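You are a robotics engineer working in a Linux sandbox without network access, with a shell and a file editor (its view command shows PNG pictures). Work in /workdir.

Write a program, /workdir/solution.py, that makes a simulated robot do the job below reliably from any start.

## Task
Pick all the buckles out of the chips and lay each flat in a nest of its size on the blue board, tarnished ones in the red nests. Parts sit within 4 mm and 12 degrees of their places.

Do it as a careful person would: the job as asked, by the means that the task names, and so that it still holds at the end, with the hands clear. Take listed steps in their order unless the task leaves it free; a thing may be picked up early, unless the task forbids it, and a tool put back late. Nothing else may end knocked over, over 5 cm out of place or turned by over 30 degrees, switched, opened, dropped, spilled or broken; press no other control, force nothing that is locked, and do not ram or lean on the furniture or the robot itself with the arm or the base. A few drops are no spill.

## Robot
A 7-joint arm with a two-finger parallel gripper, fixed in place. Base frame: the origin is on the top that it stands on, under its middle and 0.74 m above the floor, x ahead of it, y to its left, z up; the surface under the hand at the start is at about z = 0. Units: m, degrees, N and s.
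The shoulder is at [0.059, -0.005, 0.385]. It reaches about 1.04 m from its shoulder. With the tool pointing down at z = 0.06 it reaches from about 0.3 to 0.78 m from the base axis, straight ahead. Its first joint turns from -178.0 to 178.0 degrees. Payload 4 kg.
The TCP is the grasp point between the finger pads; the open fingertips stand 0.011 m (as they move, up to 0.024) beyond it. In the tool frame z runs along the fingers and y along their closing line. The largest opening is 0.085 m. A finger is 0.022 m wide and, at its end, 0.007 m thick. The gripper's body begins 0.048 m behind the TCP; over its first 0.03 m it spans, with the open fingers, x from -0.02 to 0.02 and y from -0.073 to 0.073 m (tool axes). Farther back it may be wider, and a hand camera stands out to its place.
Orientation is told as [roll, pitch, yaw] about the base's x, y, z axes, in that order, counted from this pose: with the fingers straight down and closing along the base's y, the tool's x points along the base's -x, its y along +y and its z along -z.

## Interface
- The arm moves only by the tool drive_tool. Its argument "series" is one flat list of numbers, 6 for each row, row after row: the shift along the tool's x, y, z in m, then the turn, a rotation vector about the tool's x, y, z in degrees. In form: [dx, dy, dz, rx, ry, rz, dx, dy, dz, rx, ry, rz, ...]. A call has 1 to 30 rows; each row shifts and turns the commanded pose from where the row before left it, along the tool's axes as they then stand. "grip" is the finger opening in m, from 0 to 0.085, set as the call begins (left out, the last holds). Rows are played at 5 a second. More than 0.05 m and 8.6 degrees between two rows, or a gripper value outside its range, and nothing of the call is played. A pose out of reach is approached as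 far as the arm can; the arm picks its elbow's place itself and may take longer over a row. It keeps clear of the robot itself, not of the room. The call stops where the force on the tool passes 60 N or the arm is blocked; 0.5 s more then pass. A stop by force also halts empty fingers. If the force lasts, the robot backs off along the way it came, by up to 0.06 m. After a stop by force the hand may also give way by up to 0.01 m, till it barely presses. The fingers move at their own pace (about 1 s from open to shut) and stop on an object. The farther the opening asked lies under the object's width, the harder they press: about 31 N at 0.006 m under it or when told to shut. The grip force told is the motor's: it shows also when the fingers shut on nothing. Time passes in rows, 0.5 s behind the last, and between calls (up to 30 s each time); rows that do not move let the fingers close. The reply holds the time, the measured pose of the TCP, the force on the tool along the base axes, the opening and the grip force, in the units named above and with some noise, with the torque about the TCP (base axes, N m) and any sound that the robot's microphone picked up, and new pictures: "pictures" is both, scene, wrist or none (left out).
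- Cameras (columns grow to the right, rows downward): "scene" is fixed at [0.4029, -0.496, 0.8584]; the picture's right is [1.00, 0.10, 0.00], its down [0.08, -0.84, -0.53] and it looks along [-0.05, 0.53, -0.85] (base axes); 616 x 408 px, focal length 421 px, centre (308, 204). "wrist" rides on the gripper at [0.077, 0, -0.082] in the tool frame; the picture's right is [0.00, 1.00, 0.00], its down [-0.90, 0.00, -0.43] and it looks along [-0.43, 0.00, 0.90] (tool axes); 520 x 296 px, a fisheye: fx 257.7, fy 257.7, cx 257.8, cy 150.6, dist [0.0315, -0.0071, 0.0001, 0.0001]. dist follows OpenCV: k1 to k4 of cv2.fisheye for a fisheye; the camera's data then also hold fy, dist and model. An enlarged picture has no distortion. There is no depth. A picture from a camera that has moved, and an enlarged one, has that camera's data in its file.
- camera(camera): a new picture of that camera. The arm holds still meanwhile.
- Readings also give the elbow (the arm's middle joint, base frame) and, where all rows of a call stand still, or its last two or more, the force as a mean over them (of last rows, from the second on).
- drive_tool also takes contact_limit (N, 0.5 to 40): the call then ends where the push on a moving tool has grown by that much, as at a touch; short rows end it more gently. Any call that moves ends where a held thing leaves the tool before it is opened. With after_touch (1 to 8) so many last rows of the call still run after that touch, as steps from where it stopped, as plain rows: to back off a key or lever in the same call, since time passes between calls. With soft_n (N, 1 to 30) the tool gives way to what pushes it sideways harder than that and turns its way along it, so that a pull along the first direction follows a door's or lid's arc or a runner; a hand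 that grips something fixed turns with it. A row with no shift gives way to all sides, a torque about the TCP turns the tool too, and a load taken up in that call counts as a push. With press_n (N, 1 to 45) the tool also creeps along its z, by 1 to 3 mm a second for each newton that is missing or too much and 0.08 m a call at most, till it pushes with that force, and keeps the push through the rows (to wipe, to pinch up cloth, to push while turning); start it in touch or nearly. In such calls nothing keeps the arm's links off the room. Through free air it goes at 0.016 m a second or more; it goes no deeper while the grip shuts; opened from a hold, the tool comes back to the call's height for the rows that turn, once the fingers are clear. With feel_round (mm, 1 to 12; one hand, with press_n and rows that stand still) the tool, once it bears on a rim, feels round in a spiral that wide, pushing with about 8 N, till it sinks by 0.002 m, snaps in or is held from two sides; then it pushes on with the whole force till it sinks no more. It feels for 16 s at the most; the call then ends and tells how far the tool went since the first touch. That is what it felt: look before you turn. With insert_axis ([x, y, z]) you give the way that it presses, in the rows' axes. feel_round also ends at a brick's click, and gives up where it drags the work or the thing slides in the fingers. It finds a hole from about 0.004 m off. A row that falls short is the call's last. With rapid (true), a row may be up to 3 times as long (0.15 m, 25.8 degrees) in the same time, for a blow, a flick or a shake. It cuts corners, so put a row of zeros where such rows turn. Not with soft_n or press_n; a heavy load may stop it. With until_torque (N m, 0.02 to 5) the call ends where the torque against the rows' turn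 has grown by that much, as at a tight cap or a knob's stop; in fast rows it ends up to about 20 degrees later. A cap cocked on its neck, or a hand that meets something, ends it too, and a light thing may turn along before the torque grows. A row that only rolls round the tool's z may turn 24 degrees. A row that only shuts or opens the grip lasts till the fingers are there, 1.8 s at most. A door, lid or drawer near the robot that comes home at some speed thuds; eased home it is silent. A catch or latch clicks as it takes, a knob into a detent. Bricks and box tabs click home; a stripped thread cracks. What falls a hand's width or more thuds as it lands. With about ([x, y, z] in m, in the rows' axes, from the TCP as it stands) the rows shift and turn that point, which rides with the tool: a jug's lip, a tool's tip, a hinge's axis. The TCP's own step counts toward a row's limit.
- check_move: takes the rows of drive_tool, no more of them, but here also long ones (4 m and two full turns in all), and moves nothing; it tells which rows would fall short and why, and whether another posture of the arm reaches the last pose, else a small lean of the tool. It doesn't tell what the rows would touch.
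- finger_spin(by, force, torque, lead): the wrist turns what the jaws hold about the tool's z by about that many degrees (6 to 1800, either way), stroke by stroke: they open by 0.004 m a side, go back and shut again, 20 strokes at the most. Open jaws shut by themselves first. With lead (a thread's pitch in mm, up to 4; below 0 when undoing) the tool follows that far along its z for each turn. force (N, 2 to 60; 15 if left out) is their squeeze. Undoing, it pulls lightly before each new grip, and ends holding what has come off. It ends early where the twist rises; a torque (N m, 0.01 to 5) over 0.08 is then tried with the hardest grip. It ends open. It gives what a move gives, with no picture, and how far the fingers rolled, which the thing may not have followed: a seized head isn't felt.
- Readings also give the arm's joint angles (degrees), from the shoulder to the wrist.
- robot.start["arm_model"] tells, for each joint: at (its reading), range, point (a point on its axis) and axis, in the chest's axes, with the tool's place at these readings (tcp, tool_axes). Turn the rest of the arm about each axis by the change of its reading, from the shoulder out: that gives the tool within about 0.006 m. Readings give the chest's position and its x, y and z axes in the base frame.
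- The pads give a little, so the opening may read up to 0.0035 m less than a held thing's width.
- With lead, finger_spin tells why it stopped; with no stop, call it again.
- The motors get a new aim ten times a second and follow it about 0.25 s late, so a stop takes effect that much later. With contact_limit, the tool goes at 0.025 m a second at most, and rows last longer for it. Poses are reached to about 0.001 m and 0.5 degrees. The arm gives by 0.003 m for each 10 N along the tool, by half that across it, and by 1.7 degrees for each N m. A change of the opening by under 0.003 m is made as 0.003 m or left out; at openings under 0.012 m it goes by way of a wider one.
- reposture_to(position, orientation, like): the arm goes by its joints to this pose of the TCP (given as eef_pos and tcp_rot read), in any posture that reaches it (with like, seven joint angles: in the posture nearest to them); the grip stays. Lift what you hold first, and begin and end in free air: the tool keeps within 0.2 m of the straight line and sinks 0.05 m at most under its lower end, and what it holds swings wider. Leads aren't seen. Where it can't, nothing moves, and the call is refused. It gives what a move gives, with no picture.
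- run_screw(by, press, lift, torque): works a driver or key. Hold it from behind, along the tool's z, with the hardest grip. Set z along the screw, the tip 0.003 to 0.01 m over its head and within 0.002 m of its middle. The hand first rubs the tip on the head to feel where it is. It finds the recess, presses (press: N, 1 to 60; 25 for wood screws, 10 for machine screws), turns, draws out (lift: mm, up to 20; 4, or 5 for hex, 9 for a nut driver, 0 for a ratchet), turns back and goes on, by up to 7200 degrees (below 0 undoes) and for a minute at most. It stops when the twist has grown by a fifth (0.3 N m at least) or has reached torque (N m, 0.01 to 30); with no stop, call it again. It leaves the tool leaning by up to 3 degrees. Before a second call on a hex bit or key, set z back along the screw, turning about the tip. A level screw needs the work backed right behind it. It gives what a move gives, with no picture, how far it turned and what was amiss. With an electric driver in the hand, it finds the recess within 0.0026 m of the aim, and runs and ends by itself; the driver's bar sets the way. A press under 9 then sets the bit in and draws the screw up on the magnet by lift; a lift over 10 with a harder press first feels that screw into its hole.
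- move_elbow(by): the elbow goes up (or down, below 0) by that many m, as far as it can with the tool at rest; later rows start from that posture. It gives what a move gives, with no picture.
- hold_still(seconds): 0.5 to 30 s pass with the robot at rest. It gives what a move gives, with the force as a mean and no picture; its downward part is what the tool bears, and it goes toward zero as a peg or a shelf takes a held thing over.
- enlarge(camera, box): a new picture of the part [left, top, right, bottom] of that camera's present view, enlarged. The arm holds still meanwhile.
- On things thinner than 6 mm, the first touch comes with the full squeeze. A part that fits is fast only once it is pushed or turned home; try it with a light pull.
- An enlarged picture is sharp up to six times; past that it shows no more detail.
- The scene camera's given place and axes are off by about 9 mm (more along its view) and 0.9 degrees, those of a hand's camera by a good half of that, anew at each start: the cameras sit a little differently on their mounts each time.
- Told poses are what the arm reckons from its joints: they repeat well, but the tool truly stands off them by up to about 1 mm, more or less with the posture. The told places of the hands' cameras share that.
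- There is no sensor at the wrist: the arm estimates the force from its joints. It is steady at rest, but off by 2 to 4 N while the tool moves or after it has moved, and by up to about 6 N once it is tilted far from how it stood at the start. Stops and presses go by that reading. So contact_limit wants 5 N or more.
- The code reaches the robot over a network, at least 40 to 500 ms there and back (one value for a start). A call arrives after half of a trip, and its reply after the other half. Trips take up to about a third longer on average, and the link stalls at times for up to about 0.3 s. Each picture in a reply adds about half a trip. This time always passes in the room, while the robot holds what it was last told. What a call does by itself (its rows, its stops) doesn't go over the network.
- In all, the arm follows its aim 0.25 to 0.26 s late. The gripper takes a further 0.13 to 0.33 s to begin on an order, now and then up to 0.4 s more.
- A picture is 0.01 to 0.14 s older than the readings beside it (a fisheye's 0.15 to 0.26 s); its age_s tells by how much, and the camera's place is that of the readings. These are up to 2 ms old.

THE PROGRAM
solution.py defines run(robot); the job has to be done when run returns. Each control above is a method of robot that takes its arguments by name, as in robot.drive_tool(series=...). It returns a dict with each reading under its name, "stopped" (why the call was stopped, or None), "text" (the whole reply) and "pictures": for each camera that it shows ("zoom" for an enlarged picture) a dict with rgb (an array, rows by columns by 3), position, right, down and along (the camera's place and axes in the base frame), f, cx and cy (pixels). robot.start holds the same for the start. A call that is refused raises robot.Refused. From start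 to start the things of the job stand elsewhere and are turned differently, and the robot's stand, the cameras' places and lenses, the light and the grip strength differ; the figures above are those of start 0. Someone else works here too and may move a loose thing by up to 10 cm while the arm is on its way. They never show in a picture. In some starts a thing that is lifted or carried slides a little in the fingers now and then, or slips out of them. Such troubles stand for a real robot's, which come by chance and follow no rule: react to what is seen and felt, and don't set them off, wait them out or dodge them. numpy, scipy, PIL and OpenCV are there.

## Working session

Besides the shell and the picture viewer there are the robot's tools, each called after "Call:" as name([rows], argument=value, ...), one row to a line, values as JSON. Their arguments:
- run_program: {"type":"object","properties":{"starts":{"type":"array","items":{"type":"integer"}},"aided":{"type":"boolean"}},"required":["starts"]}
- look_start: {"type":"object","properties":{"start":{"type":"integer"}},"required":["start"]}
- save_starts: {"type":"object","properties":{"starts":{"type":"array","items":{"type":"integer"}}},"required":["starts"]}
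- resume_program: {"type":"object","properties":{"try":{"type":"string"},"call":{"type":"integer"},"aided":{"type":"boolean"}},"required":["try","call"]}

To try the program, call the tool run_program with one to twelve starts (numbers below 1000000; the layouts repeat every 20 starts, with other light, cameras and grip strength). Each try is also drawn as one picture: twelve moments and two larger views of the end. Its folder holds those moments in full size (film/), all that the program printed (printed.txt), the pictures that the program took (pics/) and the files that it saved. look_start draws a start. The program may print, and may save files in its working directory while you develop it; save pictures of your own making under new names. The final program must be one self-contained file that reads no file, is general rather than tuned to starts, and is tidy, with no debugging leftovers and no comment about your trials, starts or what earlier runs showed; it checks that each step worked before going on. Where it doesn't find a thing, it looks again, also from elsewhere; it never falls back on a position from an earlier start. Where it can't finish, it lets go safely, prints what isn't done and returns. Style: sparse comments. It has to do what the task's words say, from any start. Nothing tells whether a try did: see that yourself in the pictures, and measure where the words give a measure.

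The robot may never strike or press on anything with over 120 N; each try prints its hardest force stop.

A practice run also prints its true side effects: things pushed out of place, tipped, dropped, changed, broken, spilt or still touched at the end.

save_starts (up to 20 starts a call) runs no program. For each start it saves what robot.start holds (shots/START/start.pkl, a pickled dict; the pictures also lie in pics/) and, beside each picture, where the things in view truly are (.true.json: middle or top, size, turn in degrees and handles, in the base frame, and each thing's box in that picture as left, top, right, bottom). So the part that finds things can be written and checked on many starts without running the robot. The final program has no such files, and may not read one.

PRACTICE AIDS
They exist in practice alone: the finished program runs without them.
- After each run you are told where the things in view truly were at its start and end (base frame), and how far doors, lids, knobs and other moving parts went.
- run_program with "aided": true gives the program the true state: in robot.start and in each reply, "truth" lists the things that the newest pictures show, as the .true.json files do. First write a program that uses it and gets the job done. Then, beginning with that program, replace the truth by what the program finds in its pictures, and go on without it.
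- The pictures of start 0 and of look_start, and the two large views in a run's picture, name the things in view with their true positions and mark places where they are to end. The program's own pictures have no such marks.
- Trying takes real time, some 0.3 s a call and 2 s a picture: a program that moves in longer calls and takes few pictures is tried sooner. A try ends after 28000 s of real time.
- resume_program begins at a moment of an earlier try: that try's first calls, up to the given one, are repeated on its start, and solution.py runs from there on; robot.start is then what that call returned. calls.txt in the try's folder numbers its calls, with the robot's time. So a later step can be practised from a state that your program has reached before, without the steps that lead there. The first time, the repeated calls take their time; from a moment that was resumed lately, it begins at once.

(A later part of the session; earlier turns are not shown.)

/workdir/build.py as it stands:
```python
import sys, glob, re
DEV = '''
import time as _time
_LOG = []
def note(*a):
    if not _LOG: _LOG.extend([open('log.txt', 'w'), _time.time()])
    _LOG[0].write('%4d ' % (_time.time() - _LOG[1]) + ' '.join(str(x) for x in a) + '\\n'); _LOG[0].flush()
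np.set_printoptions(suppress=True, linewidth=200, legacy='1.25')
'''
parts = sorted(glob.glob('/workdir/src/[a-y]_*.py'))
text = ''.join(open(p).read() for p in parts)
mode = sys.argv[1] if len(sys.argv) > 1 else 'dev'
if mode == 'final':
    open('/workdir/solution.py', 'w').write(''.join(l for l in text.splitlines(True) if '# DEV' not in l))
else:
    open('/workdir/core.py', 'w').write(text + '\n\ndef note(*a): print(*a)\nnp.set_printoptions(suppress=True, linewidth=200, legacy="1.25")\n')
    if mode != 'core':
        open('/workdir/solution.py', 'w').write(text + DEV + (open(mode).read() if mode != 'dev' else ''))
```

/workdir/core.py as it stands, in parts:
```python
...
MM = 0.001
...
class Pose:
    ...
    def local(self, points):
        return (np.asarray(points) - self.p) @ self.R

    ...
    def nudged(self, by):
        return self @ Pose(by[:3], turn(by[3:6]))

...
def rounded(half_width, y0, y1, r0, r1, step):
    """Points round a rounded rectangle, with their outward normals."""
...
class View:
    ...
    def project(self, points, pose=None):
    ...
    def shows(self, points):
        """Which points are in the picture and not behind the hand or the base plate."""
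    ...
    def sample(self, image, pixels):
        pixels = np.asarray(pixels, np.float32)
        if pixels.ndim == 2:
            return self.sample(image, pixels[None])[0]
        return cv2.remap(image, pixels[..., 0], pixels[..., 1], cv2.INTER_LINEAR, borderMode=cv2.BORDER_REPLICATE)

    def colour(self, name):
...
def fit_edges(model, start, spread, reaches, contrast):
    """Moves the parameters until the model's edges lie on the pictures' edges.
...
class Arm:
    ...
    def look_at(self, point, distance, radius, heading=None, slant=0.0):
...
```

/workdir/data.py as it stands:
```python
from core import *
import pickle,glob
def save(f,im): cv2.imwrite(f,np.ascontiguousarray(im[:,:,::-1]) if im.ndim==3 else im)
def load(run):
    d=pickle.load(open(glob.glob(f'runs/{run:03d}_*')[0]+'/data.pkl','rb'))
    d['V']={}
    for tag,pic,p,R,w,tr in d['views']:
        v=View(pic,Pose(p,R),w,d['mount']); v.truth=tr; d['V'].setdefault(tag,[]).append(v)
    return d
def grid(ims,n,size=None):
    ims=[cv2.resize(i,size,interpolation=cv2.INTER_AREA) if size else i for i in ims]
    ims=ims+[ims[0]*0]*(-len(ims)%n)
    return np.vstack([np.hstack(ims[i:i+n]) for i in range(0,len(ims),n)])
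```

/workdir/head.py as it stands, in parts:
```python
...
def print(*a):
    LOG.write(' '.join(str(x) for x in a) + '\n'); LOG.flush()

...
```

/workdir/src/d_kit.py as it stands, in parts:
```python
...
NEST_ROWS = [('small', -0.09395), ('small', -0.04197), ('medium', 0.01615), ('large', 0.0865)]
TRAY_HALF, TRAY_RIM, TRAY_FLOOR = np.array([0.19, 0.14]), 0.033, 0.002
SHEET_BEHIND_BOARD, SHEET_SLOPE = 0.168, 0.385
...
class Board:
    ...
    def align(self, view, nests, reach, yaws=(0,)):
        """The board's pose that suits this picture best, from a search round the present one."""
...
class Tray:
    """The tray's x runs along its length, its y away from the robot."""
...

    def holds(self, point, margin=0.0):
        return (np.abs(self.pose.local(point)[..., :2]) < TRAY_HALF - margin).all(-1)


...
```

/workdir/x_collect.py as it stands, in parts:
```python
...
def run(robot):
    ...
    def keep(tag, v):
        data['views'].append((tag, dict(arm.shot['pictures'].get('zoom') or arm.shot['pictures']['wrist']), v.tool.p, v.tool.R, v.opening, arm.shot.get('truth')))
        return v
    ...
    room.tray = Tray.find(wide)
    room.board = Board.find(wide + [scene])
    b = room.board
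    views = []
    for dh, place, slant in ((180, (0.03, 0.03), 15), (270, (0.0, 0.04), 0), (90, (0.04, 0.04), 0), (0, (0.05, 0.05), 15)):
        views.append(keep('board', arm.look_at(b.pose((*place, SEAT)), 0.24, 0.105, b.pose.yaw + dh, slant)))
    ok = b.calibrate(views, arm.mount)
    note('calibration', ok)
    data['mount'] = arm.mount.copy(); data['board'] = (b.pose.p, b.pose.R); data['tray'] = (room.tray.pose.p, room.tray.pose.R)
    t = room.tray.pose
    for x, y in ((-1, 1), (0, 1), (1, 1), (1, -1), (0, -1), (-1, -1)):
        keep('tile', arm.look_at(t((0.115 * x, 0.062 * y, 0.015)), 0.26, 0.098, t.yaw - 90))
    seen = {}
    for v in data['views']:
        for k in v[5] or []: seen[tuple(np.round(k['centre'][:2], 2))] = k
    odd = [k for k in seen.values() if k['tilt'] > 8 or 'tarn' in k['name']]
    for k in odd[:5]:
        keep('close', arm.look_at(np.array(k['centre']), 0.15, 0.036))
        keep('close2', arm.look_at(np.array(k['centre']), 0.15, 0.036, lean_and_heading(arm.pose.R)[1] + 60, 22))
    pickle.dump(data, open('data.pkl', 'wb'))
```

View /workdir/v/a.png

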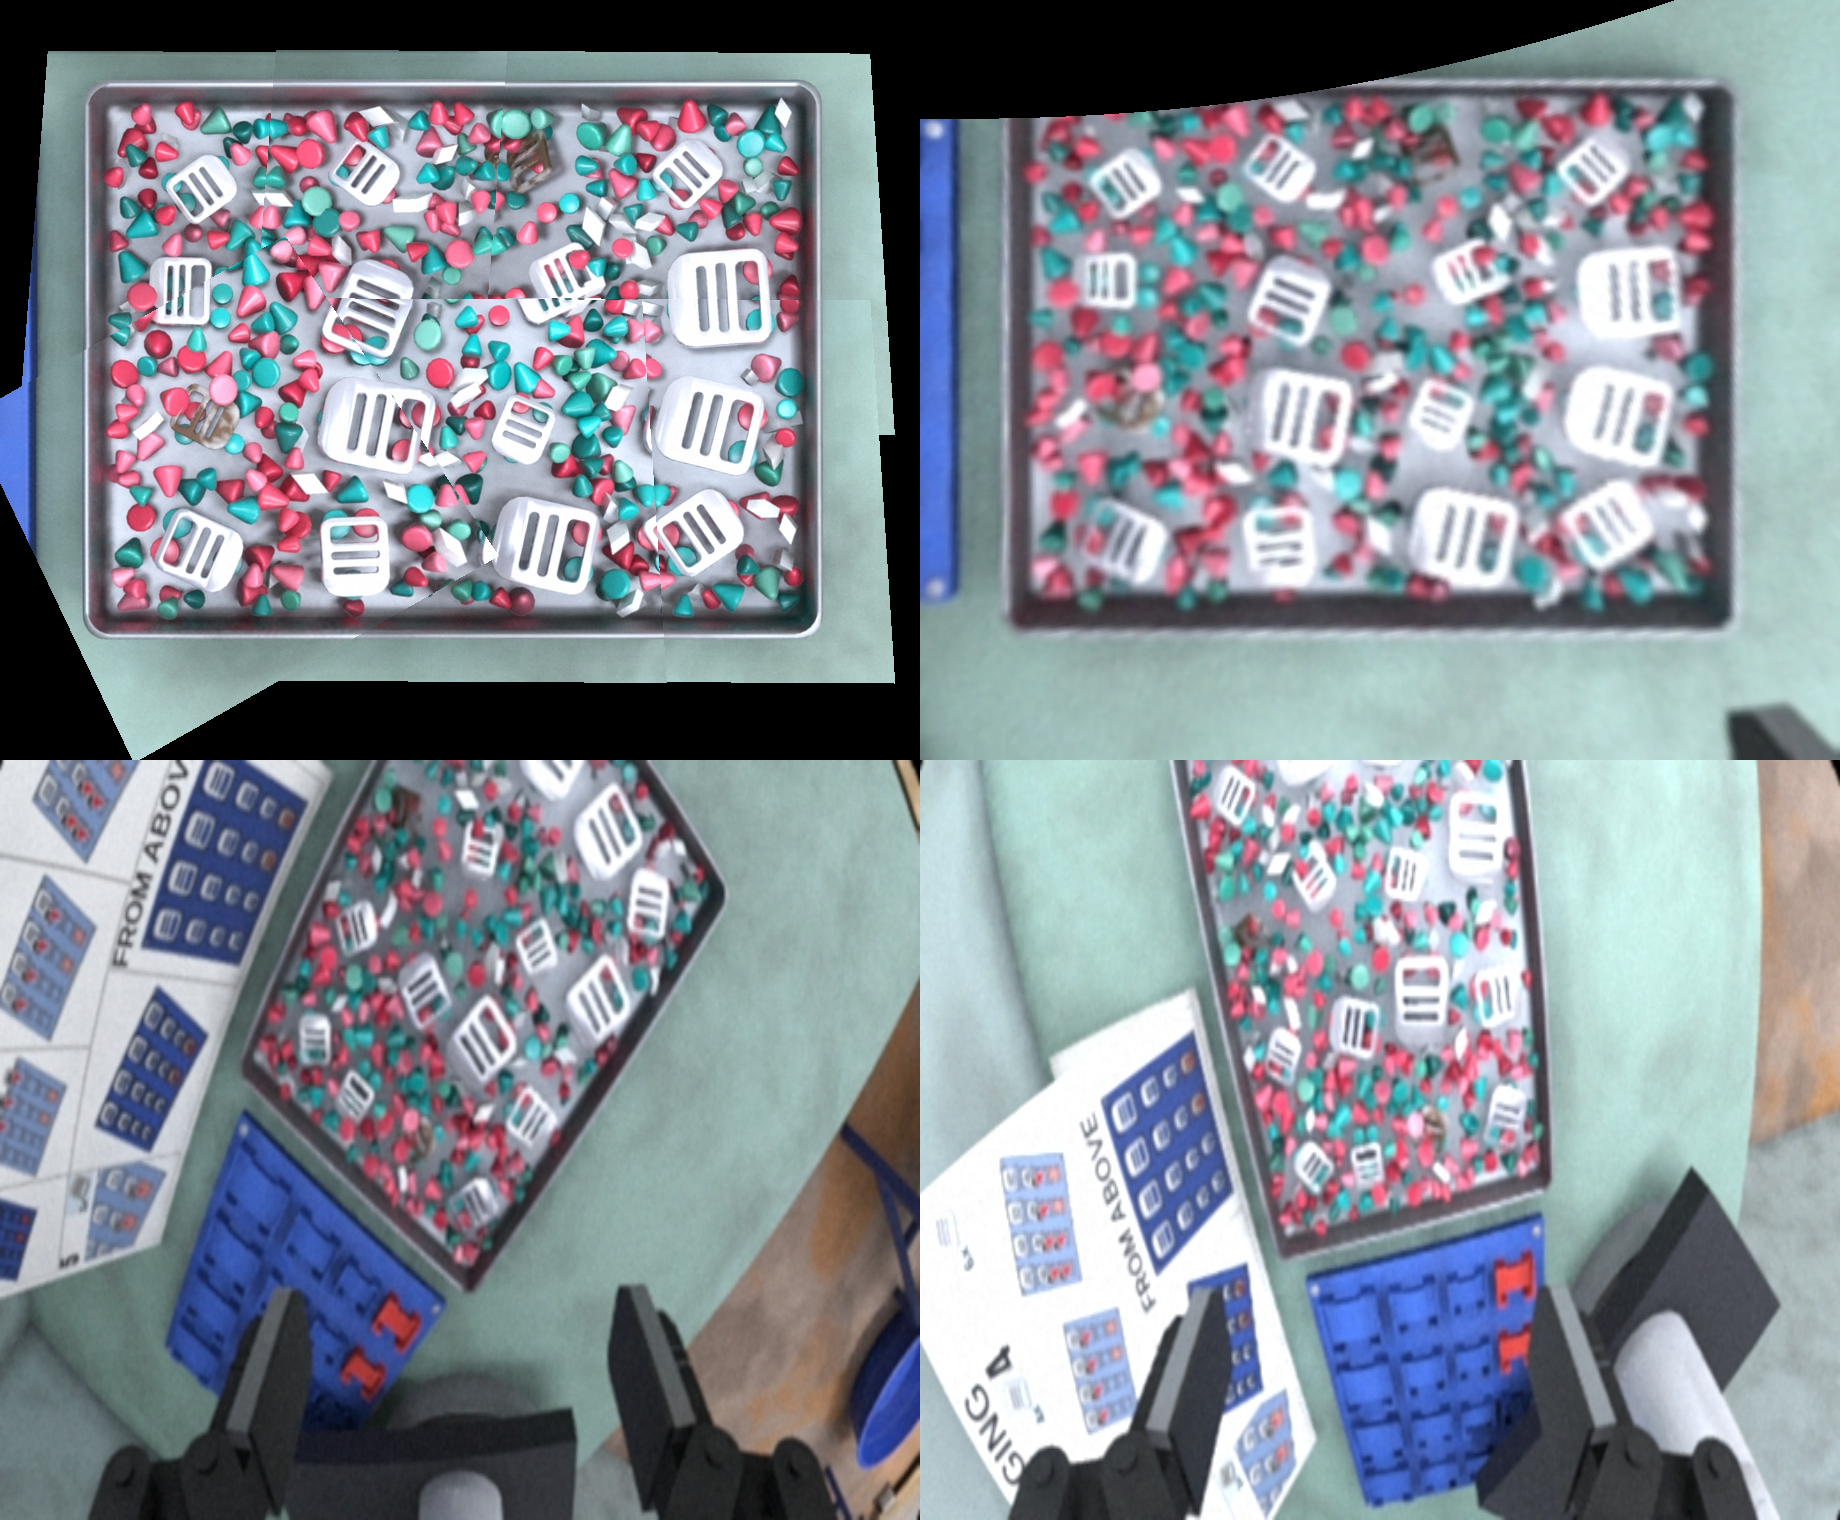

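```bash
cd /workdir; cat > t3.py <<'EOF'
from data import *
d=load(8); V=d['V']['tile']+d['V']['wide']+d['V']['close'][:1]
T=Pose(*d['tray'])@Pose((-0.003,0.011,0))
def geo(x,step=0.01):
    P,N=rounded(0.184,-0.139,0.139,0.012,0.012,step)
    P=P+np.sign(P)*x[3:5]
    pose=T.nudged([x[0],x[1],0,0,0,x[2]])
    return pose(np.c_[P,0*P[:,0]+0.033+x[5]]),np.c_[-N[:,1],N[:,0],0*N[:,0]]@pose.R.T
P0,_=geo(np.zeros(6)); sel=[v.shows(P0) for v in V]
def model(x):
    P,Tn=geo(x); return [(v,v.pose,P[s],Tn[s]) for v,s in zip(V,sel)]
x=fit_edges(model,np.zeros(6),[.01,.01,.03,.005,.005,.01],np.array([3,2,1.5,1,1,1,.7,.7])*MM,0.02)
print(x*1000, T.nudged([x[0],x[1],0,0,0,x[2]]).p)
P,Tn=geo(x,0.004); ims=[]
for v in V[:3]+V[6:8]+V[-1:]:
    im=cv2.resize(v.rgb,None,fx=2,fy=2,interpolation=cv2.INTER_CUBIC)
    for a,b in v.project(P): cv2.circle(im,(int(a*2+.5),int(b*2+.5)),1,(255,255,0),-1)
    ims.append(im[:590,:600] if v is not V[-1] else im[:590,-600:])
save('v/a.png',grid(ims,3))
EOF
python3 t3.py; python3 - <<'EOF'
import json
for k in range(20):
    t=json.load(open(f'/workdir/shots/{k}/pics/000_scene.true.json'))['things']
    print(k,len(t),[(x['name'][0],x['tilt'],x['centre'][2]) for x in t if x['tilt']>5 or x['centre'][2]<0.014])
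EOF
```

```text
[-2.60879458  2.00830285  1.0986569   0.84275216 -0.13901327 -3.82370012] [ 0.44323224 -0.05683572  0.        ]
0 16 [('t', 27, 0.013), ('t', 30, 0.012), ('s', 33, 0.013)]
1 16 [('t', 30, 0.012), ('s', 22, 0.012)]
2 16 [('t', 34, 0.013), ('m', 6, 0.022)]
3 16 [('s', 35, 0.014), ('t', 25, 0.014)]
4 16 [('t', 29, 0.013), ('s', 28, 0.012), ('s', 34, 0.013), ('s', 22, 0.012)]
5 16 [('t', 27, 0.012), ('t', 34, 0.013)]
6 16 [('t', 0, 0.006), ('s', 35, 0.013), ('s', 36, 0.015)]
7 16 [('s', 31, 0.012), ('s', 23, 0.011)]
8 16 [('s', 33, 0.015), ('s', 30, 0.012), ('s', 21, 0.012)]
9 16 [('t', 32, 0.015)]
10 16 [('s', 24, 0.012), ('s', 29, 0.013), ('s', 34, 0.013)]
11 16 [('s', 34, 0.013)]
12 16 [('t', 24, 0.013), ('s', 24, 0.012), ('s', 26, 0.013)]
13 16 [('t', 32, 0.015), ('s', 18, 0.011), ('s', 30, 0.015)]
14 16 [('t', 26, 0.011), ('s', 32, 0.015), ('s', 28, 0.012)]
15 16 [('s', 31, 0.012), ('s', 6, 0.017)]
16 16 [('s', 28, 0.012), ('s', 32, 0.015)]
17 16 [('s', 31, 0.012), ('t', 30, 0.014), ('s', 29, 0.012)]
18 16 [('s', 18, 0.017), ('s', 13, 0.017), ('t', 34, 0.013)]
19 16 [('s', 26, 0.013)]
```

View /workdir/v/a.png

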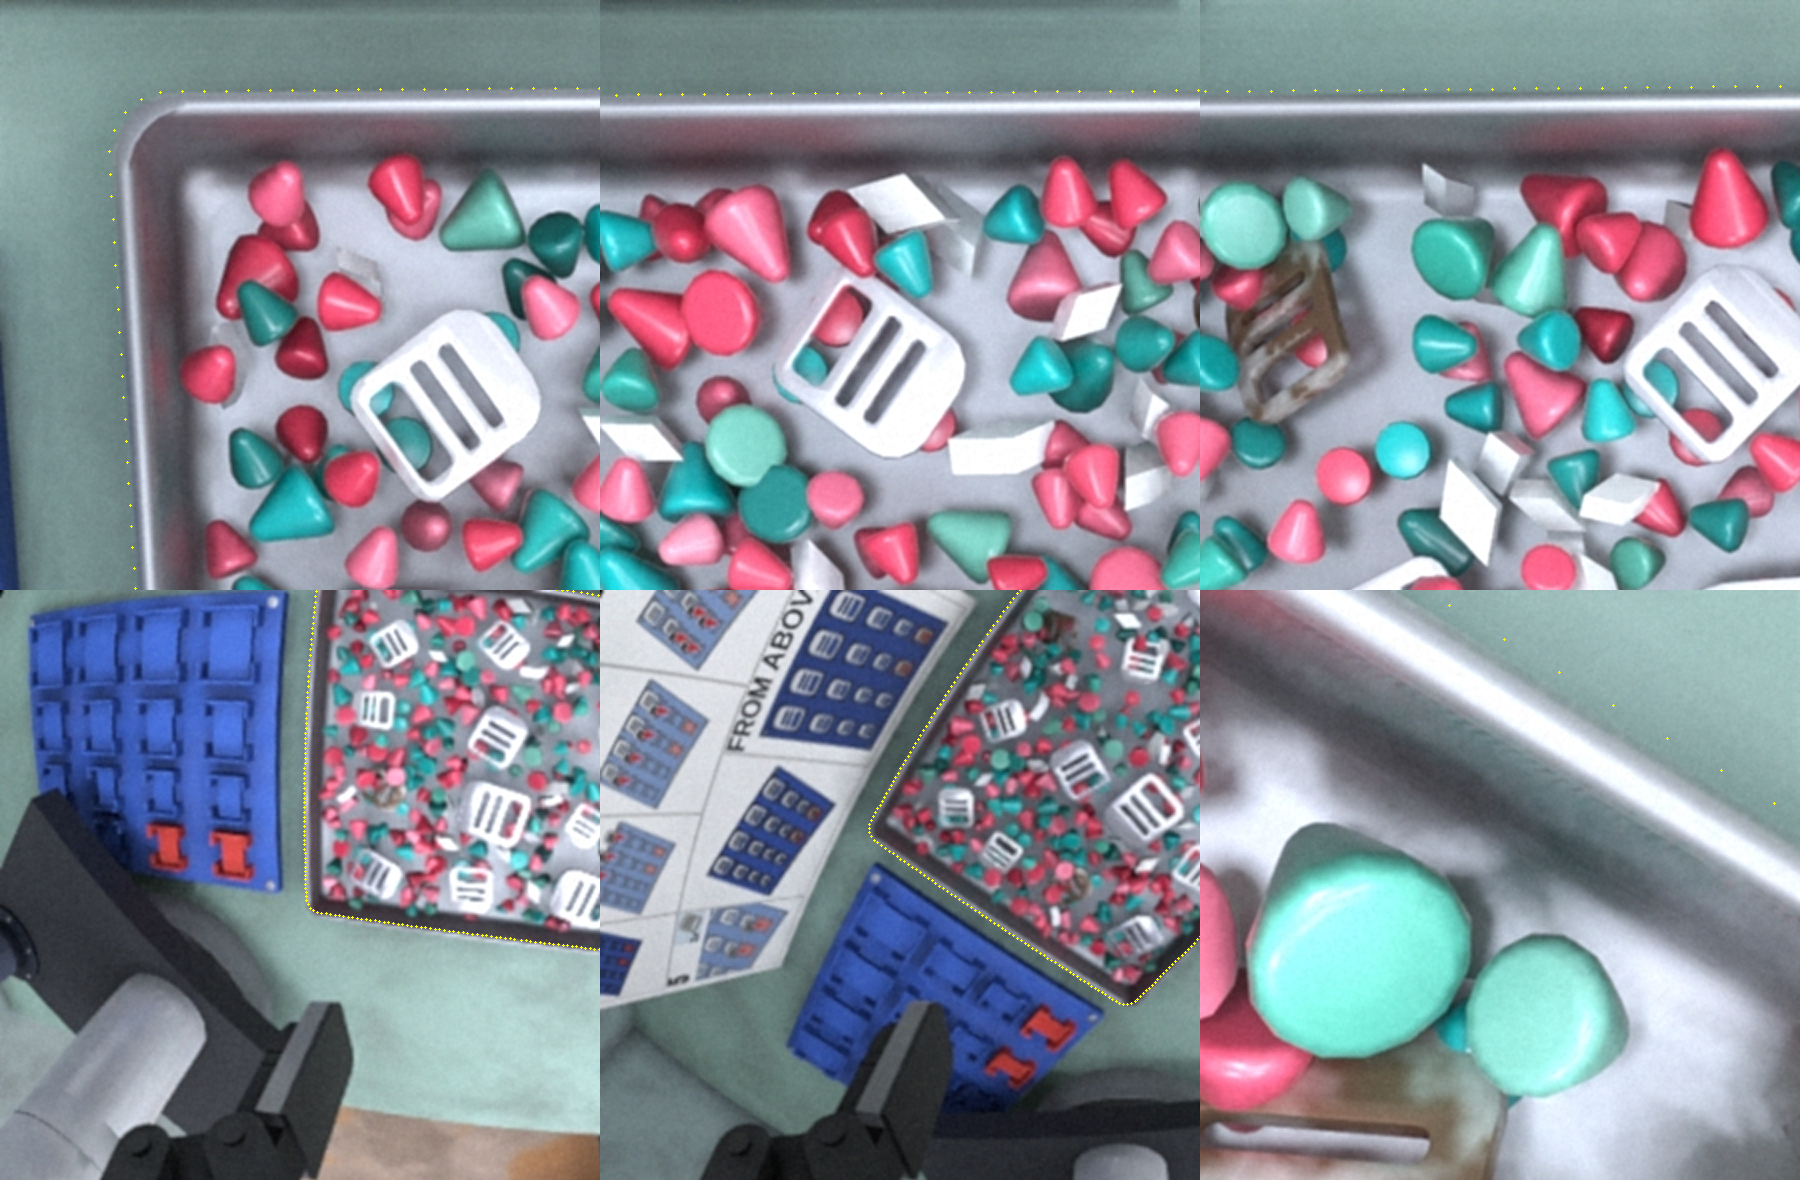

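```bash
cd /workdir; cat > t3.py <<'EOF'
from data import *
from scipy.optimize import minimize
d=load(8); V=d['V']['tile']+d['V']['wide']+d['V']['close'][:1]
T=Pose(*d['tray'])@Pose((-0.003,0.011,0))
P0,N=rounded(0.184,-0.139,0.139,0.012,0.012,0.004)
def geo(x,off):
    P=P0+np.sign(P0)*x[3:5]*MM+off*N
    pose=T.nudged([x[0]*MM,x[1]*MM,0,0,0,x[2]*0.005])
    return pose(np.c_[P,0*P[:,0]+0.033+x[5]*MM])
sel=[v.shows(geo(np.zeros(6),0)) for v in V]
def f(x,w):
    t=0
    for v,s in zip(V,sel):
        for k in (0.5,1):
            a,b=[v.sample(v.colour('redness'),v.project(geo(x,o*k)[s])) for o in (-w,w)]
            t-=np.clip(a-b,-.3,.3).sum()*(10 if v is V[-1] else 1)
    return t
x=np.zeros(6)
for w in (3,1.5,1):
    x=minimize(f,x,args=(w*MM,),method='Nelder-Mead',options=dict(initial_simplex=np.r_[[x],x+np.eye(6)*2])).x; print(x.round(2))
print(T.nudged([x[0]*MM,x[1]*MM,0,0,0,x[2]*.005]).p, Pose(*d['board']).local(T.nudged([x[0]*MM,x[1]*MM,0,0,0,x[2]*.005]).p))
EOF
python3 t3.py
```

```text
[-0.29 -0.35 -0.17 -0.18 -0.1  -0.09]
[ 0.88 -0.59 -0.29 -1.55 -0.11  2.08]
[ 0.92 -0.56 -0.27 -1.73 -0.17  2.66]
[ 0.44391157 -0.06114703  0.        ] [0.37211028 0.00376879 0.        ]
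```

```bash
cd /workdir; python3 - <<'EOF'
s=open('src/d_kit.py').read()
s=s.replace("np.array([0.19, 0.14]), 0.033, 0.002","np.array([0.1825, 0.139]), 0.036, 0.002")
s=s.replace("""    def holds(self, point, margin=0.0):""","""    def align(self, views, steps):
        \"\"\"Moves the pose to where the grey rim meets the green table in the pictures.\"\"\"
        points, normals = rounded(TRAY_HALF[0], -TRAY_HALF[1], TRAY_HALF[1], 0.012, 0.012, 0.01)
        points, normals = np.c_[points, np.full(len(points), TRAY_RIM)], np.c_[normals, np.zeros(len(points))]
        seen = [view.shows(self.pose(points)) for view in views]

        def contrast(pose, step):
            sides = pose(np.stack([points - step * normals, points + step * normals]))
            colours = [view.sample(view.colour('redness'), view.project(sides)) for view in views]
            return sum(np.clip(inner - outer, -0.2, 0.2)[s].sum() for (inner, outer), s in zip(colours, seen))

        for step in steps:
            tries = [self.pose.nudged(np.array([x, y, 0, 0, 0, 4 * yaw]) * step)
                     for x, y, yaw in itertools.product(range(-3, 4), range(-3, 4), range(-2, 3))]
            self.pose = max(tries, key=lambda pose: contrast(pose, step))
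        note('tray aligned', self.pose.p.round(4), round(self.pose.yaw, 1))  # DEV

    def holds(self, point, margin=0.0):""")
open('src/d_kit.py','w').write(s)
s=open('x_collect.py').read()
s=s.replace("""    data['mount'] =""","""    room.tray.align(wide, (0.005, 0.002))
    data['mount'] =""")
s=s.replace("""    seen = {}
""","""    room.tray.align(tiles, (0.0015, 0.0007))
    seen = {}
""").replace("        keep('tile', arm.look_at(t((0.115 * x, 0.062 * y, 0.015)), 0.26, 0.098, t.yaw - 90))","        tiles.append(keep('tile', arm.look_at(t((0.112 * x, 0.064 * y, 0.015)), 0.26, 0.095, t.yaw - 90)))").replace("    t = room.tray.pose\n","    t = room.tray.pose; tiles = []\n")
s=s.replace("""    for k in odd[:5]:""","""    rest = [k for k in seen.values() if k not in odd]
    odd = odd[:5] + [[k for k in rest if n in k['name']][0] for n in ('large', 'medium', 'small')]
    for k in odd:""").replace("0.15, 0.036","0.15, 0.75 * k['size'][1] + 0.008")
open('x_collect.py','w').write(s)
EOF
python3 build.py x_collect.py; python3 -c "
from data import *
d=load(8); t=Tray(Pose(*d['tray'])); t.align(d['V']['wide'],(0.005,0.002)); t.align(d['V']['tile'],(0.0015,0.0007))"
```

```text
tray aligned [ 0.4444 -0.0594  0.    ] -45.0
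tray aligned [ 0.4438 -0.0609  0.    ] -45.0
```

Call:
run_program(starts=[24,26,28,30,33,35,37,38], aided=true)

```text
start 24: the program ran to its end; ended at 97 s after 90 calls; force stops 0; side effects: none; picture: runs/009_start24/film.png
truly, at the start (base frame, m): small buckle middle [0.476, 0.111, 0.017], turned -168.0 degrees; small buckle middle [0.414, 0.164, 0.017], turned -101.0 degrees; tarnished buckle middle [0.526, 0.057, 0.013], turned -48.0 degrees; tarnished buckle middle [0.332, 0.071, 0.017], turned -161.0 degrees; small buckle middle [0.593, -0.005, 0.017], turned -91.0 degrees; small buckle middle [0.466, -0.052, 0.012], turned 109.0 degrees; small buckle middle [0.498, -0.011, 0.013], turned 62.0 degrees; small buckle middle [0.363, 0.113, 0.012], turned 31.0 degrees; medium buckle middle [0.339, -0.027, 0.022], turned 137.0 degrees; medium buckle middle [0.468, -0.143, 0.022], turned -96.0 degrees; medium buckle middle [0.432, 0.059, 0.022], turned -68.0 degrees; medium buckle middle [0.284, 0.032, 0.022], turned -159.0 degrees; large buckle middle [0.507, -0.103, 0.023], turned 36.0 degrees; large buckle middle [0.393, 0.015, 0.023], turned 34.0 degrees; large buckle middle [0.559, -0.061, 0.023], turned 49.0 degrees; large buckle middle [0.41, -0.089, 0.023], turned 33.0 degrees
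truly, at the end (base frame, m): small buckle middle [0.476, 0.111, 0.017], turned -168.0 degrees; small buckle middle [0.414, 0.164, 0.017], turned -101.0 degrees; tarnished buckle middle [0.526, 0.057, 0.013], turned -48.0 degrees; tarnished buckle middle [0.332, 0.071, 0.017], turned -161.0 degrees; small buckle middle [0.593, -0.005, 0.017], turned -91.0 degrees; small buckle middle [0.466, -0.052, 0.012], turned 109.0 degrees; small buckle middle [0.498, -0.011, 0.013], turned 62.0 degrees; small buckle middle [0.363, 0.113, 0.012], turned 31.0 degrees; medium buckle middle [0.339, -0.027, 0.022], turned 137.0 degrees; medium buckle middle [0.468, -0.143, 0.022], turned -96.0 degrees; medium buckle middle [0.432, 0.059, 0.022], turned -68.0 degrees; medium buckle middle [0.284, 0.032, 0.022], turned -159.0 degrees; large buckle middle [0.507, -0.103, 0.023], turned 36.0 degrees; large buckle middle [0.393, 0.015, 0.023], turned 34.0 degrees; large buckle middle [0.559, -0.061, 0.023], turned 49.0 degrees; large buckle middle [0.41, -0.089, 0.023], turned 33.0 degrees

start 26: the program ran to its end; ended at 103 s after 83 calls; force stops 0; side effects: none; picture: runs/009_start26/film.png
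truly, at the start (base frame, m): small buckle middle [0.409, 0.362, 0.017], turned -125.0 degrees; small buckle middle [0.327, 0.363, 0.017], turned -56.0 degrees; tarnished buckle middle [0.472, 0.36, 0.006], turned 17.0 degrees; tarnished buckle middle [0.321, 0.24, 0.016], turned -121.0 degrees; small buckle middle [0.587, 0.366, 0.013], turned -50.0 degrees; small buckle middle [0.482, 0.239, 0.015], turned 148.0 degrees; small buckle middle [0.506, 0.301, 0.016], turned 101.0 degrees; small buckle middle [0.334, 0.304, 0.017], turned 88.0 degrees; medium buckle middle [0.409, 0.17, 0.022], turned -178.0 degrees; medium buckle middle [0.579, 0.183, 0.022], turned -56.0 degrees; medium buckle middle [0.414, 0.297, 0.022], turned -23.0 degrees; medium buckle middle [0.328, 0.173, 0.022], turned -114.0 degrees; large buckle middle [0.583, 0.239, 0.023], turned 76.0 degrees; large buckle middle [0.418, 0.239, 0.023], turned 79.0 degrees; large buckle middle [0.589, 0.302, 0.023], turned 94.0 degrees; large buckle middle [0.503, 0.177, 0.023], turned 77.0 degrees
truly, at the end (base frame, m): small buckle middle [0.409, 0.362, 0.017], turned -125.0 degrees; small buckle middle [0.327, 0.363, 0.017], turned -56.0 degrees; tarnished buckle middle [0.472, 0.36, 0.006], turned 17.0 degrees; tarnished buckle middle [0.321, 0.24, 0.016], turned -121.0 degrees; small buckle middle [0.587, 0.366, 0.013], turned -50.0 degrees; small buckle middle [0.482, 0.239, 0.015], turned 148.0 degrees; small buckle middle [0.506, 0.301, 0.016], turned 101.0 degrees; small buckle middle [0.334, 0.304, 0.017], turned 88.0 degrees; medium buckle middle [0.409, 0.17, 0.022], turned -178.0 degrees; medium buckle middle [0.579, 0.183, 0.022], turned -56.0 degrees; medium buckle middle [0.414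, 0.297, 0.022], turned -23.0 degrees; medium buckle middle [0.328, 0.173, 0.022], turned -114.0 degrees; large buckle middle [0.583, 0.239, 0.023], turned 76.0 degrees; large buckle middle [0.418, 0.239, 0.023], turned 79.0 degrees; large buckle middle [0.589, 0.302, 0.023], turned 94.0 degrees; large buckle middle [0.503, 0.177, 0.023], turned 77.0 degrees

start 28: the program ran to its end; ended at 111 s after 89 calls; force stops 0; side effects: none; picture: runs/009_start28/film.png
truly, at the start (base frame, m): small buckle middle [0.545, 0.038, 0.017], turned -170.0 degrees; small buckle middle [0.492, 0.085, 0.015], turned -113.0 degrees; tarnished buckle middle [0.611, -0.03, 0.017], turned -17.0 degrees; tarnished buckle middle [0.398, 0.017, 0.016], turned -157.0 degrees; small buckle middle [0.673, -0.087, 0.012], turned -92.0 degrees; small buckle middle [0.515, -0.11, 0.017], turned 112.0 degrees; small buckle middle [0.559, -0.064, 0.017], turned 60.0 degrees; small buckle middle [0.438, 0.044, 0.012], turned 72.0 degrees; medium buckle middle [0.413, -0.103, 0.022], turned 138.0 degrees; medium buckle middle [0.539, -0.209, 0.022], turned -101.0 degrees; medium buckle middle [0.503, -0.012, 0.022], turned -68.0 degrees; medium buckle middle [0.355, -0.039, 0.022], turned -159.0 degrees; large buckle middle [0.581, -0.173, 0.023], turned 31.0 degrees; large buckle middle [0.464, -0.056, 0.023], turned 34.0 degrees; large buckle middle [0.63, -0.132, 0.023], turned 49.0 degrees; large buckle middle [0.48, -0.16, 0.023], turned 33.0 degrees
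truly, at the end (base frame, m): small buckle middle [0.545, 0.038, 0.017], turned -170.0 degrees; small buckle middle [0.492, 0.085, 0.015], turned -113.0 degrees; tarnished buckle middle [0.611, -0.03, 0.017], turned -17.0 degrees; tarnished buckle middle [0.398, 0.017, 0.016], turned -157.0 degrees; small buckle middle [0.673, -0.087, 0.012], turned -92.0 degrees; small buckle middle [0.515, -0.11, 0.017], turned 112.0 degrees; small buckle middle [0.559, -0.064, 0.017], turned 60.0 degrees; small buckle middle [0.438, 0.044, 0.012], turned 72.0 degrees; medium buckle middle [0.413, -0.103, 0.022], turned 138.0 degrees; medium buckle middle [0.539, -0.209, 0.022], turned -101.0 degrees; medium buckle middle [0.503, -0.012, 0.022], turned -68.0 degrees; medium buckle middle [0.355, -0.039, 0.022], turned -159.0 degrees; large buckle middle [0.581, -0.173, 0.023], turned 31.0 degrees; large buckle middle [0.464, -0.056, 0.023], turned 34.0 degrees; large buckle middle [0.63, -0.132, 0.023], turned 49.0 degrees; large buckle middle [0.48, -0.16, 0.023], turned 33.0 degrees

start 30: the program ran to its end; ended at 121 s after 90 calls; force stops 0; side effects: none; picture: runs/009_start30/film.png
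truly, at the start (base frame, m): small buckle middle [0.545, 0.038, 0.017], turned -170.0 degrees; small buckle middle [0.489, 0.096, 0.017], turned -95.0 degrees; tarnished buckle middle [0.605, -0.019, 0.017], turned -31.0 degrees; tarnished buckle middle [0.406, 0.008, 0.017], turned -151.0 degrees; small buckle middle [0.682, -0.089, 0.012], turned -90.0 degrees; small buckle middle [0.532, -0.122, 0.013], turned 111.0 degrees; small buckle middle [0.573, -0.083, 0.013], turned 76.0 degrees; small buckle middle [0.444, 0.059, 0.017], turned 32.0 degrees; medium buckle middle [0.415, -0.102, 0.022], turned 129.0 degrees; medium buckle middle [0.539, -0.209, 0.022], turned -101.0 degrees; medium buckle middle [0.503, -0.011, 0.022], turned -67.0 degrees; medium buckle middle [0.355, -0.039, 0.022], turned -159.0 degrees; large buckle middle [0.581, -0.173, 0.023], turned 31.0 degrees; large buckle middle [0.464, -0.056, 0.023], turned 34.0 degrees; large buckle middle [0.63, -0.132, 0.023], turned 49.0 degrees; large buckle middle [0.48, -0.16, 0.023], turned 33.0 degrees
truly, at the end (base frame, m): small buckle middle [0.545, 0.038, 0.017], turned -170.0 degrees; small buckle middle [0.489, 0.096, 0.017], turned -95.0 degrees; tarnished buckle middle [0.605, -0.019, 0.017], turned -31.0 degrees; tarnished buckle middle [0.406, 0.008, 0.017], turned -151.0 degrees; small buckle middle [0.682, -0.089, 0.012], turned -90.0 degrees; small buckle middle [0.532, -0.122, 0.013], turned 111.0 degrees; small buckle middle [0.573, -0.083, 0.013], turned 76.0 degrees; small buckle middle [0.444, 0.059, 0.017], turned 32.0 degrees; medium buckle middle [0.415, -0.102, 0.022], turned 129.0 degrees; medium buckle middle [0.539, -0.209, 0.022], turned -101.0 degrees; medium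 buckle middle [0.503, -0.011, 0.022], turned -67.0 degrees; medium buckle middle [0.355, -0.039, 0.022], turned -159.0 degrees; large buckle middle [0.581, -0.173, 0.023], turned 31.0 degrees; large buckle middle [0.464, -0.056, 0.023], turned 34.0 degrees; large buckle middle [0.63, -0.132, 0.023], turned 49.0 degrees; large buckle middle [0.48, -0.16, 0.023], turned 33.0 degrees

start 33: the program ran to its end; ended at 129 s after 83 calls; force stops 0; side effects: none; picture: runs/009_start33/film.png
truly, at the start (base frame, m): small buckle middle [0.445, 0.141, 0.017], turned -168.0 degrees; small buckle middle [0.387, 0.197, 0.017], turned -100.0 degrees; tarnished buckle middle [0.504, 0.083, 0.017], turned -20.0 degrees; tarnished buckle middle [0.304, 0.119, 0.015], turned -140.0 degrees; small buckle middle [0.558, 0.03, 0.017], turned -91.0 degrees; small buckle middle [0.399, 0.015, 0.011], turned 124.0 degrees; small buckle middle [0.468, 0.039, 0.016], turned 62.0 degrees; small buckle middle [0.325, 0.174, 0.015], turned 43.0 degrees; medium buckle middle [0.303, 0.008, 0.022], turned 137.0 degrees; medium buckle middle [0.433, -0.103, 0.022], turned -101.0 degrees; medium buckle middle [0.397, 0.095, 0.022], turned -68.0 degrees; medium buckle middle [0.249, 0.067, 0.022], turned -159.0 degrees; large buckle middle [0.475, -0.067, 0.023], turned 31.0 degrees; large buckle middle [0.358, 0.05, 0.023], turned 34.0 degrees; large buckle middle [0.524, -0.026, 0.023], turned 49.0 degrees; large buckle middle [0.374, -0.054, 0.023], turned 33.0 degrees
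truly, at the end (base frame, m): small buckle middle [0.445, 0.141, 0.017], turned -168.0 degrees; small buckle middle [0.387, 0.197, 0.017], turned -100.0 degrees; tarnished buckle middle [0.504, 0.083, 0.017], turned -20.0 degrees; tarnished buckle middle [0.304, 0.119, 0.015], turned -140.0 degrees; small buckle middle [0.558, 0.03, 0.017], turned -91.0 degrees; small buckle middle [0.399, 0.015, 0.011], turned 124.0 degrees; small buckle middle [0.468, 0.039, 0.016], turned 62.0 degrees; small buckle middle [0.325, 0.174, 0.015], turned 43.0 degrees; medium buckle middle [0.303, 0.008, 0.022], turned 137.0 degrees; medium buckle middle [0.433, -0.103, 0.022], turned -101.0 degrees; medium buckle middle [0.397, 0.095, 0.022], turned -68.0 degrees; medium buckle middle [0.249, 0.067, 0.022], turned -159.0 degrees; large buckle middle [0.475, -0.067, 0.023], turned 31.0 degrees; large buckle middle [0.358, 0.05, 0.023], turned 34.0 degrees; large buckle middle [0.524, -0.026, 0.023], turned 49.0 degrees; large buckle middle [0.374, -0.054, 0.023], turned 33.0 degrees

start 35: the program ran to its end; ended at 101 s after 77 calls; force stops 0; side effects: none; picture: runs/009_start35/film.png
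truly, at the start (base frame, m): small buckle middle [0.412, -0.209, 0.017], turned 145.0 degrees; small buckle middle [0.413, -0.127, 0.017], turned -146.0 degrees; tarnished buckle middle [0.41, -0.298, 0.017], turned -68.0 degrees; tarnished buckle middle [0.294, -0.131, 0.017], turned 168.0 degrees; small buckle middle [0.416, -0.373, 0.017], turned -136.0 degrees; small buckle middle [0.286, -0.292, 0.017], turned 67.0 degrees; small buckle middle [0.343, -0.312, 0.012], turned 31.0 degrees; small buckle middle [0.361, -0.128, 0.017], turned 0.0 degrees; medium buckle middle [0.22, -0.209, 0.022], turned 92.0 degrees; medium buckle middle [0.233, -0.379, 0.022], turned -146.0 degrees; medium buckle middle [0.347, -0.214, 0.022], turned -113.0 degrees; medium buckle middle [0.223, -0.128, 0.022], turned 156.0 degrees; large buckle middle [0.288, -0.383, 0.023], turned -14.0 degrees; large buckle middle [0.288, -0.218, 0.023], turned -11.0 degrees; large buckle middle [0.352, -0.389, 0.023], turned 4.0 degrees; large buckle middle [0.227, -0.303, 0.023], turned -13.0 degrees
truly, at the end (base frame, m): small buckle middle [0.412, -0.209, 0.017], turned 145.0 degrees; small buckle middle [0.413, -0.127, 0.017], turned -146.0 degrees; tarnished buckle middle [0.41, -0.298, 0.017], turned -68.0 degrees; tarnished buckle middle [0.294, -0.131, 0.017], turned 168.0 degrees; small buckle middle [0.416, -0.373, 0.017], turned -136.0 degrees; small buckle middle [0.286, -0.292, 0.017], turned 67.0 degrees; small buckle middle [0.343, -0.312, 0.012], turned 31.0 degrees; small buckle middle [0.361, -0.128, 0.017], turned 0.0 degrees; medium buckle middle [0.22, -0.209, 0.022], turned 92.0 degrees; medium buckle middle [0.233, -0.379, 0.022], turned -146.0 degrees; medium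 buckle middle [0.347, -0.214, 0.022], turned -113.0 degrees; medium buckle middle [0.223, -0.128, 0.022], turned 156.0 degrees; large buckle middle [0.288, -0.383, 0.023], turned -14.0 degrees; large buckle middle [0.288, -0.218, 0.023], turned -11.0 degrees; large buckle middle [0.352, -0.389, 0.023], turned 4.0 degrees; large buckle middle [0.227, -0.303, 0.023], turned -13.0 degrees

start 37: the program ran to its end; ended at 99 s after 85 calls; force stops 0; side effects: none; picture: runs/009_start37/film.png
truly, at the start (base frame, m): small buckle middle [0.474, 0.038, 0.017], turned -170.0 degrees; small buckle middle [0.425, 0.083, 0.012], turned -100.0 degrees; tarnished buckle middle [0.528, -0.016, 0.014], turned -17.0 degrees; tarnished buckle middle [0.33, 0.012, 0.016], turned 170.0 degrees; small buckle middle [0.593, -0.076, 0.017], turned -91.0 degrees; small buckle middle [0.461, -0.124, 0.012], turned 91.0 degrees; small buckle middle [0.489, -0.057, 0.017], turned 61.0 degrees; small buckle middle [0.375, 0.051, 0.017], turned 39.0 degrees; medium buckle middle [0.339, -0.098, 0.022], turned 137.0 degrees; medium buckle middle [0.468, -0.209, 0.022], turned -101.0 degrees; medium buckle middle [0.432, -0.012, 0.022], turned -68.0 degrees; medium buckle middle [0.284, -0.039, 0.022], turned -159.0 degrees; large buckle middle [0.51, -0.173, 0.023], turned 31.0 degrees; large buckle middle [0.393, -0.056, 0.023], turned 34.0 degrees; large buckle middle [0.559, -0.132, 0.023], turned 49.0 degrees; large buckle middle [0.41, -0.16, 0.023], turned 32.0 degrees
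truly, at the end (base frame, m): small buckle middle [0.474, 0.038, 0.017], turned -170.0 degrees; small buckle middle [0.425, 0.083, 0.012], turned -100.0 degrees; tarnished buckle middle [0.528, -0.016, 0.014], turned -17.0 degrees; tarnished buckle middle [0.33, 0.012, 0.016], turned 170.0 degrees; small buckle middle [0.593, -0.076, 0.017], turned -91.0 degrees; small buckle middle [0.461, -0.124, 0.012], turned 91.0 degrees; small buckle middle [0.489, -0.057, 0.017], turned 61.0 degrees; small buckle middle [0.375, 0.051, 0.017], turned 39.0 degrees; medium buckle middle [0.339, -0.098, 0.022], turned 137.0 degrees; medium buckle middle [0.468, -0.209, 0.022], turned -101.0 degrees; medium buckle middle [0.432, -0.012, 0.022], turned -68.0 degrees; medium buckle middle [0.284, -0.039, 0.022], turned -159.0 degrees; large buckle middle [0.51, -0.173, 0.023], turned 31.0 degrees; large buckle middle [0.393, -0.056, 0.023], turned 34.0 degrees; large buckle middle [0.559, -0.132, 0.023], turned 49.0 degrees; large buckle middle [0.41, -0.16, 0.023], turned 32.0 degrees

start 38: the program ran to its end; ended at 112 s after 84 calls; force stops 0; side effects: none; picture: runs/009_start38/film.png
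truly, at the start (base frame, m): small buckle middle [0.552, 0.039, 0.017], turned -165.0 degrees; small buckle middle [0.493, 0.089, 0.017], turned -108.0 degrees; tarnished buckle middle [0.606, -0.027, 0.017], turned -23.0 degrees; tarnished buckle middle [0.417, -0.009, 0.013], turned 180.0 degrees; small buckle middle [0.664, -0.076, 0.017], turned -91.0 degrees; small buckle middle [0.518, -0.105, 0.017], turned 96.0 degrees; small buckle middle [0.562, -0.062, 0.017], turned 69.0 degrees; small buckle middle [0.448, 0.055, 0.017], turned 61.0 degrees; medium buckle middle [0.409, -0.098, 0.022], turned 137.0 degrees; medium buckle middle [0.541, -0.211, 0.022], turned -99.0 degrees; medium buckle middle [0.503, -0.012, 0.022], turned -68.0 degrees; medium buckle middle [0.354, -0.037, 0.022], turned -153.0 degrees; large buckle middle [0.582, -0.174, 0.023], turned 33.0 degrees; large buckle middle [0.464, -0.056, 0.023], turned 34.0 degrees; large buckle middle [0.63, -0.132, 0.023], turned 49.0 degrees; large buckle middle [0.48, -0.16, 0.023], turned 33.0 degrees
truly, at the end (base frame, m): small buckle middle [0.552, 0.039, 0.017], turned -165.0 degrees; small buckle middle [0.493, 0.089, 0.017], turned -108.0 degrees; tarnished buckle middle [0.606, -0.027, 0.017], turned -23.0 degrees; tarnished buckle middle [0.417, -0.009, 0.013], turned 180.0 degrees; small buckle middle [0.664, -0.076, 0.017], turned -91.0 degrees; small buckle middle [0.518, -0.105, 0.017], turned 96.0 degrees; small buckle middle [0.562, -0.062, 0.017], turned 69.0 degrees; small buckle middle [0.448, 0.055, 0.017], turned 61.0 degrees; medium buckle middle [0.409, -0.098, 0.022], turned 137.0 degrees; medium buckle middle [0.541, -0.211, 0.022], turned -99.0 degrees; medium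 buckle middle [0.503, -0.012, 0.022], turned -68.0 degrees; medium buckle middle [0.354, -0.037, 0.022], turned -153.0 degrees; large buckle middle [0.582, -0.174, 0.023], turned 33.0 degrees; large buckle middle [0.464, -0.056, 0.023], turned 34.0 degrees; large buckle middle [0.63, -0.132, 0.023], turned 49.0 degrees; large buckle middle [0.48, -0.16, 0.023], turned 33.0 degrees
```

```bash
cd /workdir; for d in runs/009* runs/01[0-6]*; do echo $d; grep -E "calibrat|aligned|check:" $d/log.txt | cut -c1-200; tail -1 $d/log.txt | cut -c1-10; done
```

```text
runs/009_start24
  35 calibrated [-3.99 -6.76 -3.86] [-1.01  0.92 -1.73] [0.1783 0.2679 0.    ] -42.95 miss [[0.18, 1.04, -1.22], [-0.51, -0.29, 1.65], [-0.72, -0.9, 1.12], [1.07, 0.14, -1.26]]
  35 calibration True
  35 tray aligned [0.4469 0.0141 0.    ] -42.7
  52 tray aligned [0.4446 0.0072 0.    ] -43.4
 100     a
runs/009_start26
  30 calibrated [ 2.66 -5.38 -3.92] [-1.07  0.22 -0.06] [0.0854 0.2668 0.    ] 0.23 miss [[0.04, -0.02, -1.45], [0.03, -0.42, -0.22], [0.46, 0.06, 0.14], [-0.52, 0.38, 1.43]]
  30 calibration True
  30 tray aligned [0.4542 0.271  0.    ] 0.7
  47 tray aligned [0.4558 0.2681 0.    ] 0.0
  90     a
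runs/009_start28
  31 calibrated [-1.97 -3.02 -4.76] [-0.34  0.05 -1.25] [0.2477 0.1971 0.    ] -43.73 miss [[-0.23, 0.43, -1.09], [0.58, -0.61, -0.76], [0.43, -0.15, 0.15], [-0.8, 0.33, 1.61]]
  31 calibration False
  31 tray aligned [ 0.5154 -0.0612  0.    ] -44.3
  53 tray aligned [ 0.5133 -0.0623  0.    ] -44.8
  95     a
runs/009_start30
  33 calibrated [ 0.53  0.22 -0.78] [-0.67 -0.68  1.64] [0.2508 0.1993 0.    ] -46.59 miss [[-0.37, -0.27, -0.06], [-0.2, 0.78, -0.01], [-0.22, -0.45, -0.56], [0.81, -0.05, 0.72]]
  33 calibration False
  33 tray aligned [ 0.5154 -0.0644  0.    ] -47.3
  50 tray aligned [ 0.5165 -0.0613  0.    ] -47.3
 100     a
runs/009_start33
  34 calibrated [ 2.67  5.33 -0.4 ] [-0.46 -0.14  1.88] [0.1425 0.3051 0.    ] -46.59 miss [[1.36, -0.38, 0.11], [-1.17, 1.24, -1.53], [-2.19, -0.36, -1.69], [2.0, -0.5, 3.37]]
  34 calibration False
  34 tray aligned [0.4104 0.0427 0.    ] -47.1
  56 tray aligned [0.4075 0.047  0.    ] -46.5
  96     a
runs/009_start35
  32 calibrated [7.45 1.39 2.27] [ 0.48 -0.79  1.45] [0.3161 0.1179 0.    ] -91.29 miss [[1.55, -1.89, 0.11], [-0.32, -0.19, 1.09], [0.52, 2.91, -2.75], [-1.73, -0.81, 1.23]]
  32 calibration False
  33 tray aligned [ 0.3237 -0.2525  0.    ] -90.2
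  52 tray aligned [ 0.3207 -0.254   0.    ] -90.4
  83     a
runs/009_start37
  36 calibrated [-2.39 -2.94 -5.18] [ 0.5  -0.29  0.37] [0.1774 0.1989 0.    ] -45.44 miss [[-0.13, 0.33, -0.28], [0.03, -0.08, 1.27], [-0.12, -0.2, -0.36], [0.22, -0.05, -0.53]]
  36 calibration True
  37 tray aligned [ 0.4444 -0.0594  0.    ] -45.9
  54 tray aligned [ 0.4433 -0.0615  0.    ] -45.1
  96     a
runs/009_start38
  33 calibrated [6.44 2.79 0.12] [-0.19  0.84 -1.05] [0.2485 0.1978 0.    ] -44.14 miss [[-0.32, 0.13, -0.1], [-0.3, 0.23, 0.05], [-0.14, -0.85, 0.18], [0.77, 0.49, 0.01]]
  33 calibration True
  33 tray aligned [ 0.5144 -0.0587  0.    ] -44.3
  53 tray aligned [ 0.5139 -0.0613  0.    ] -44.8
  89     a
runs/01[0-6]*grep: runs/01[0-6]*/log.txt: No such file or directory
tail: cannot open 'runs/01[0-6]*/log.txt' for reading: No such file or directory
```

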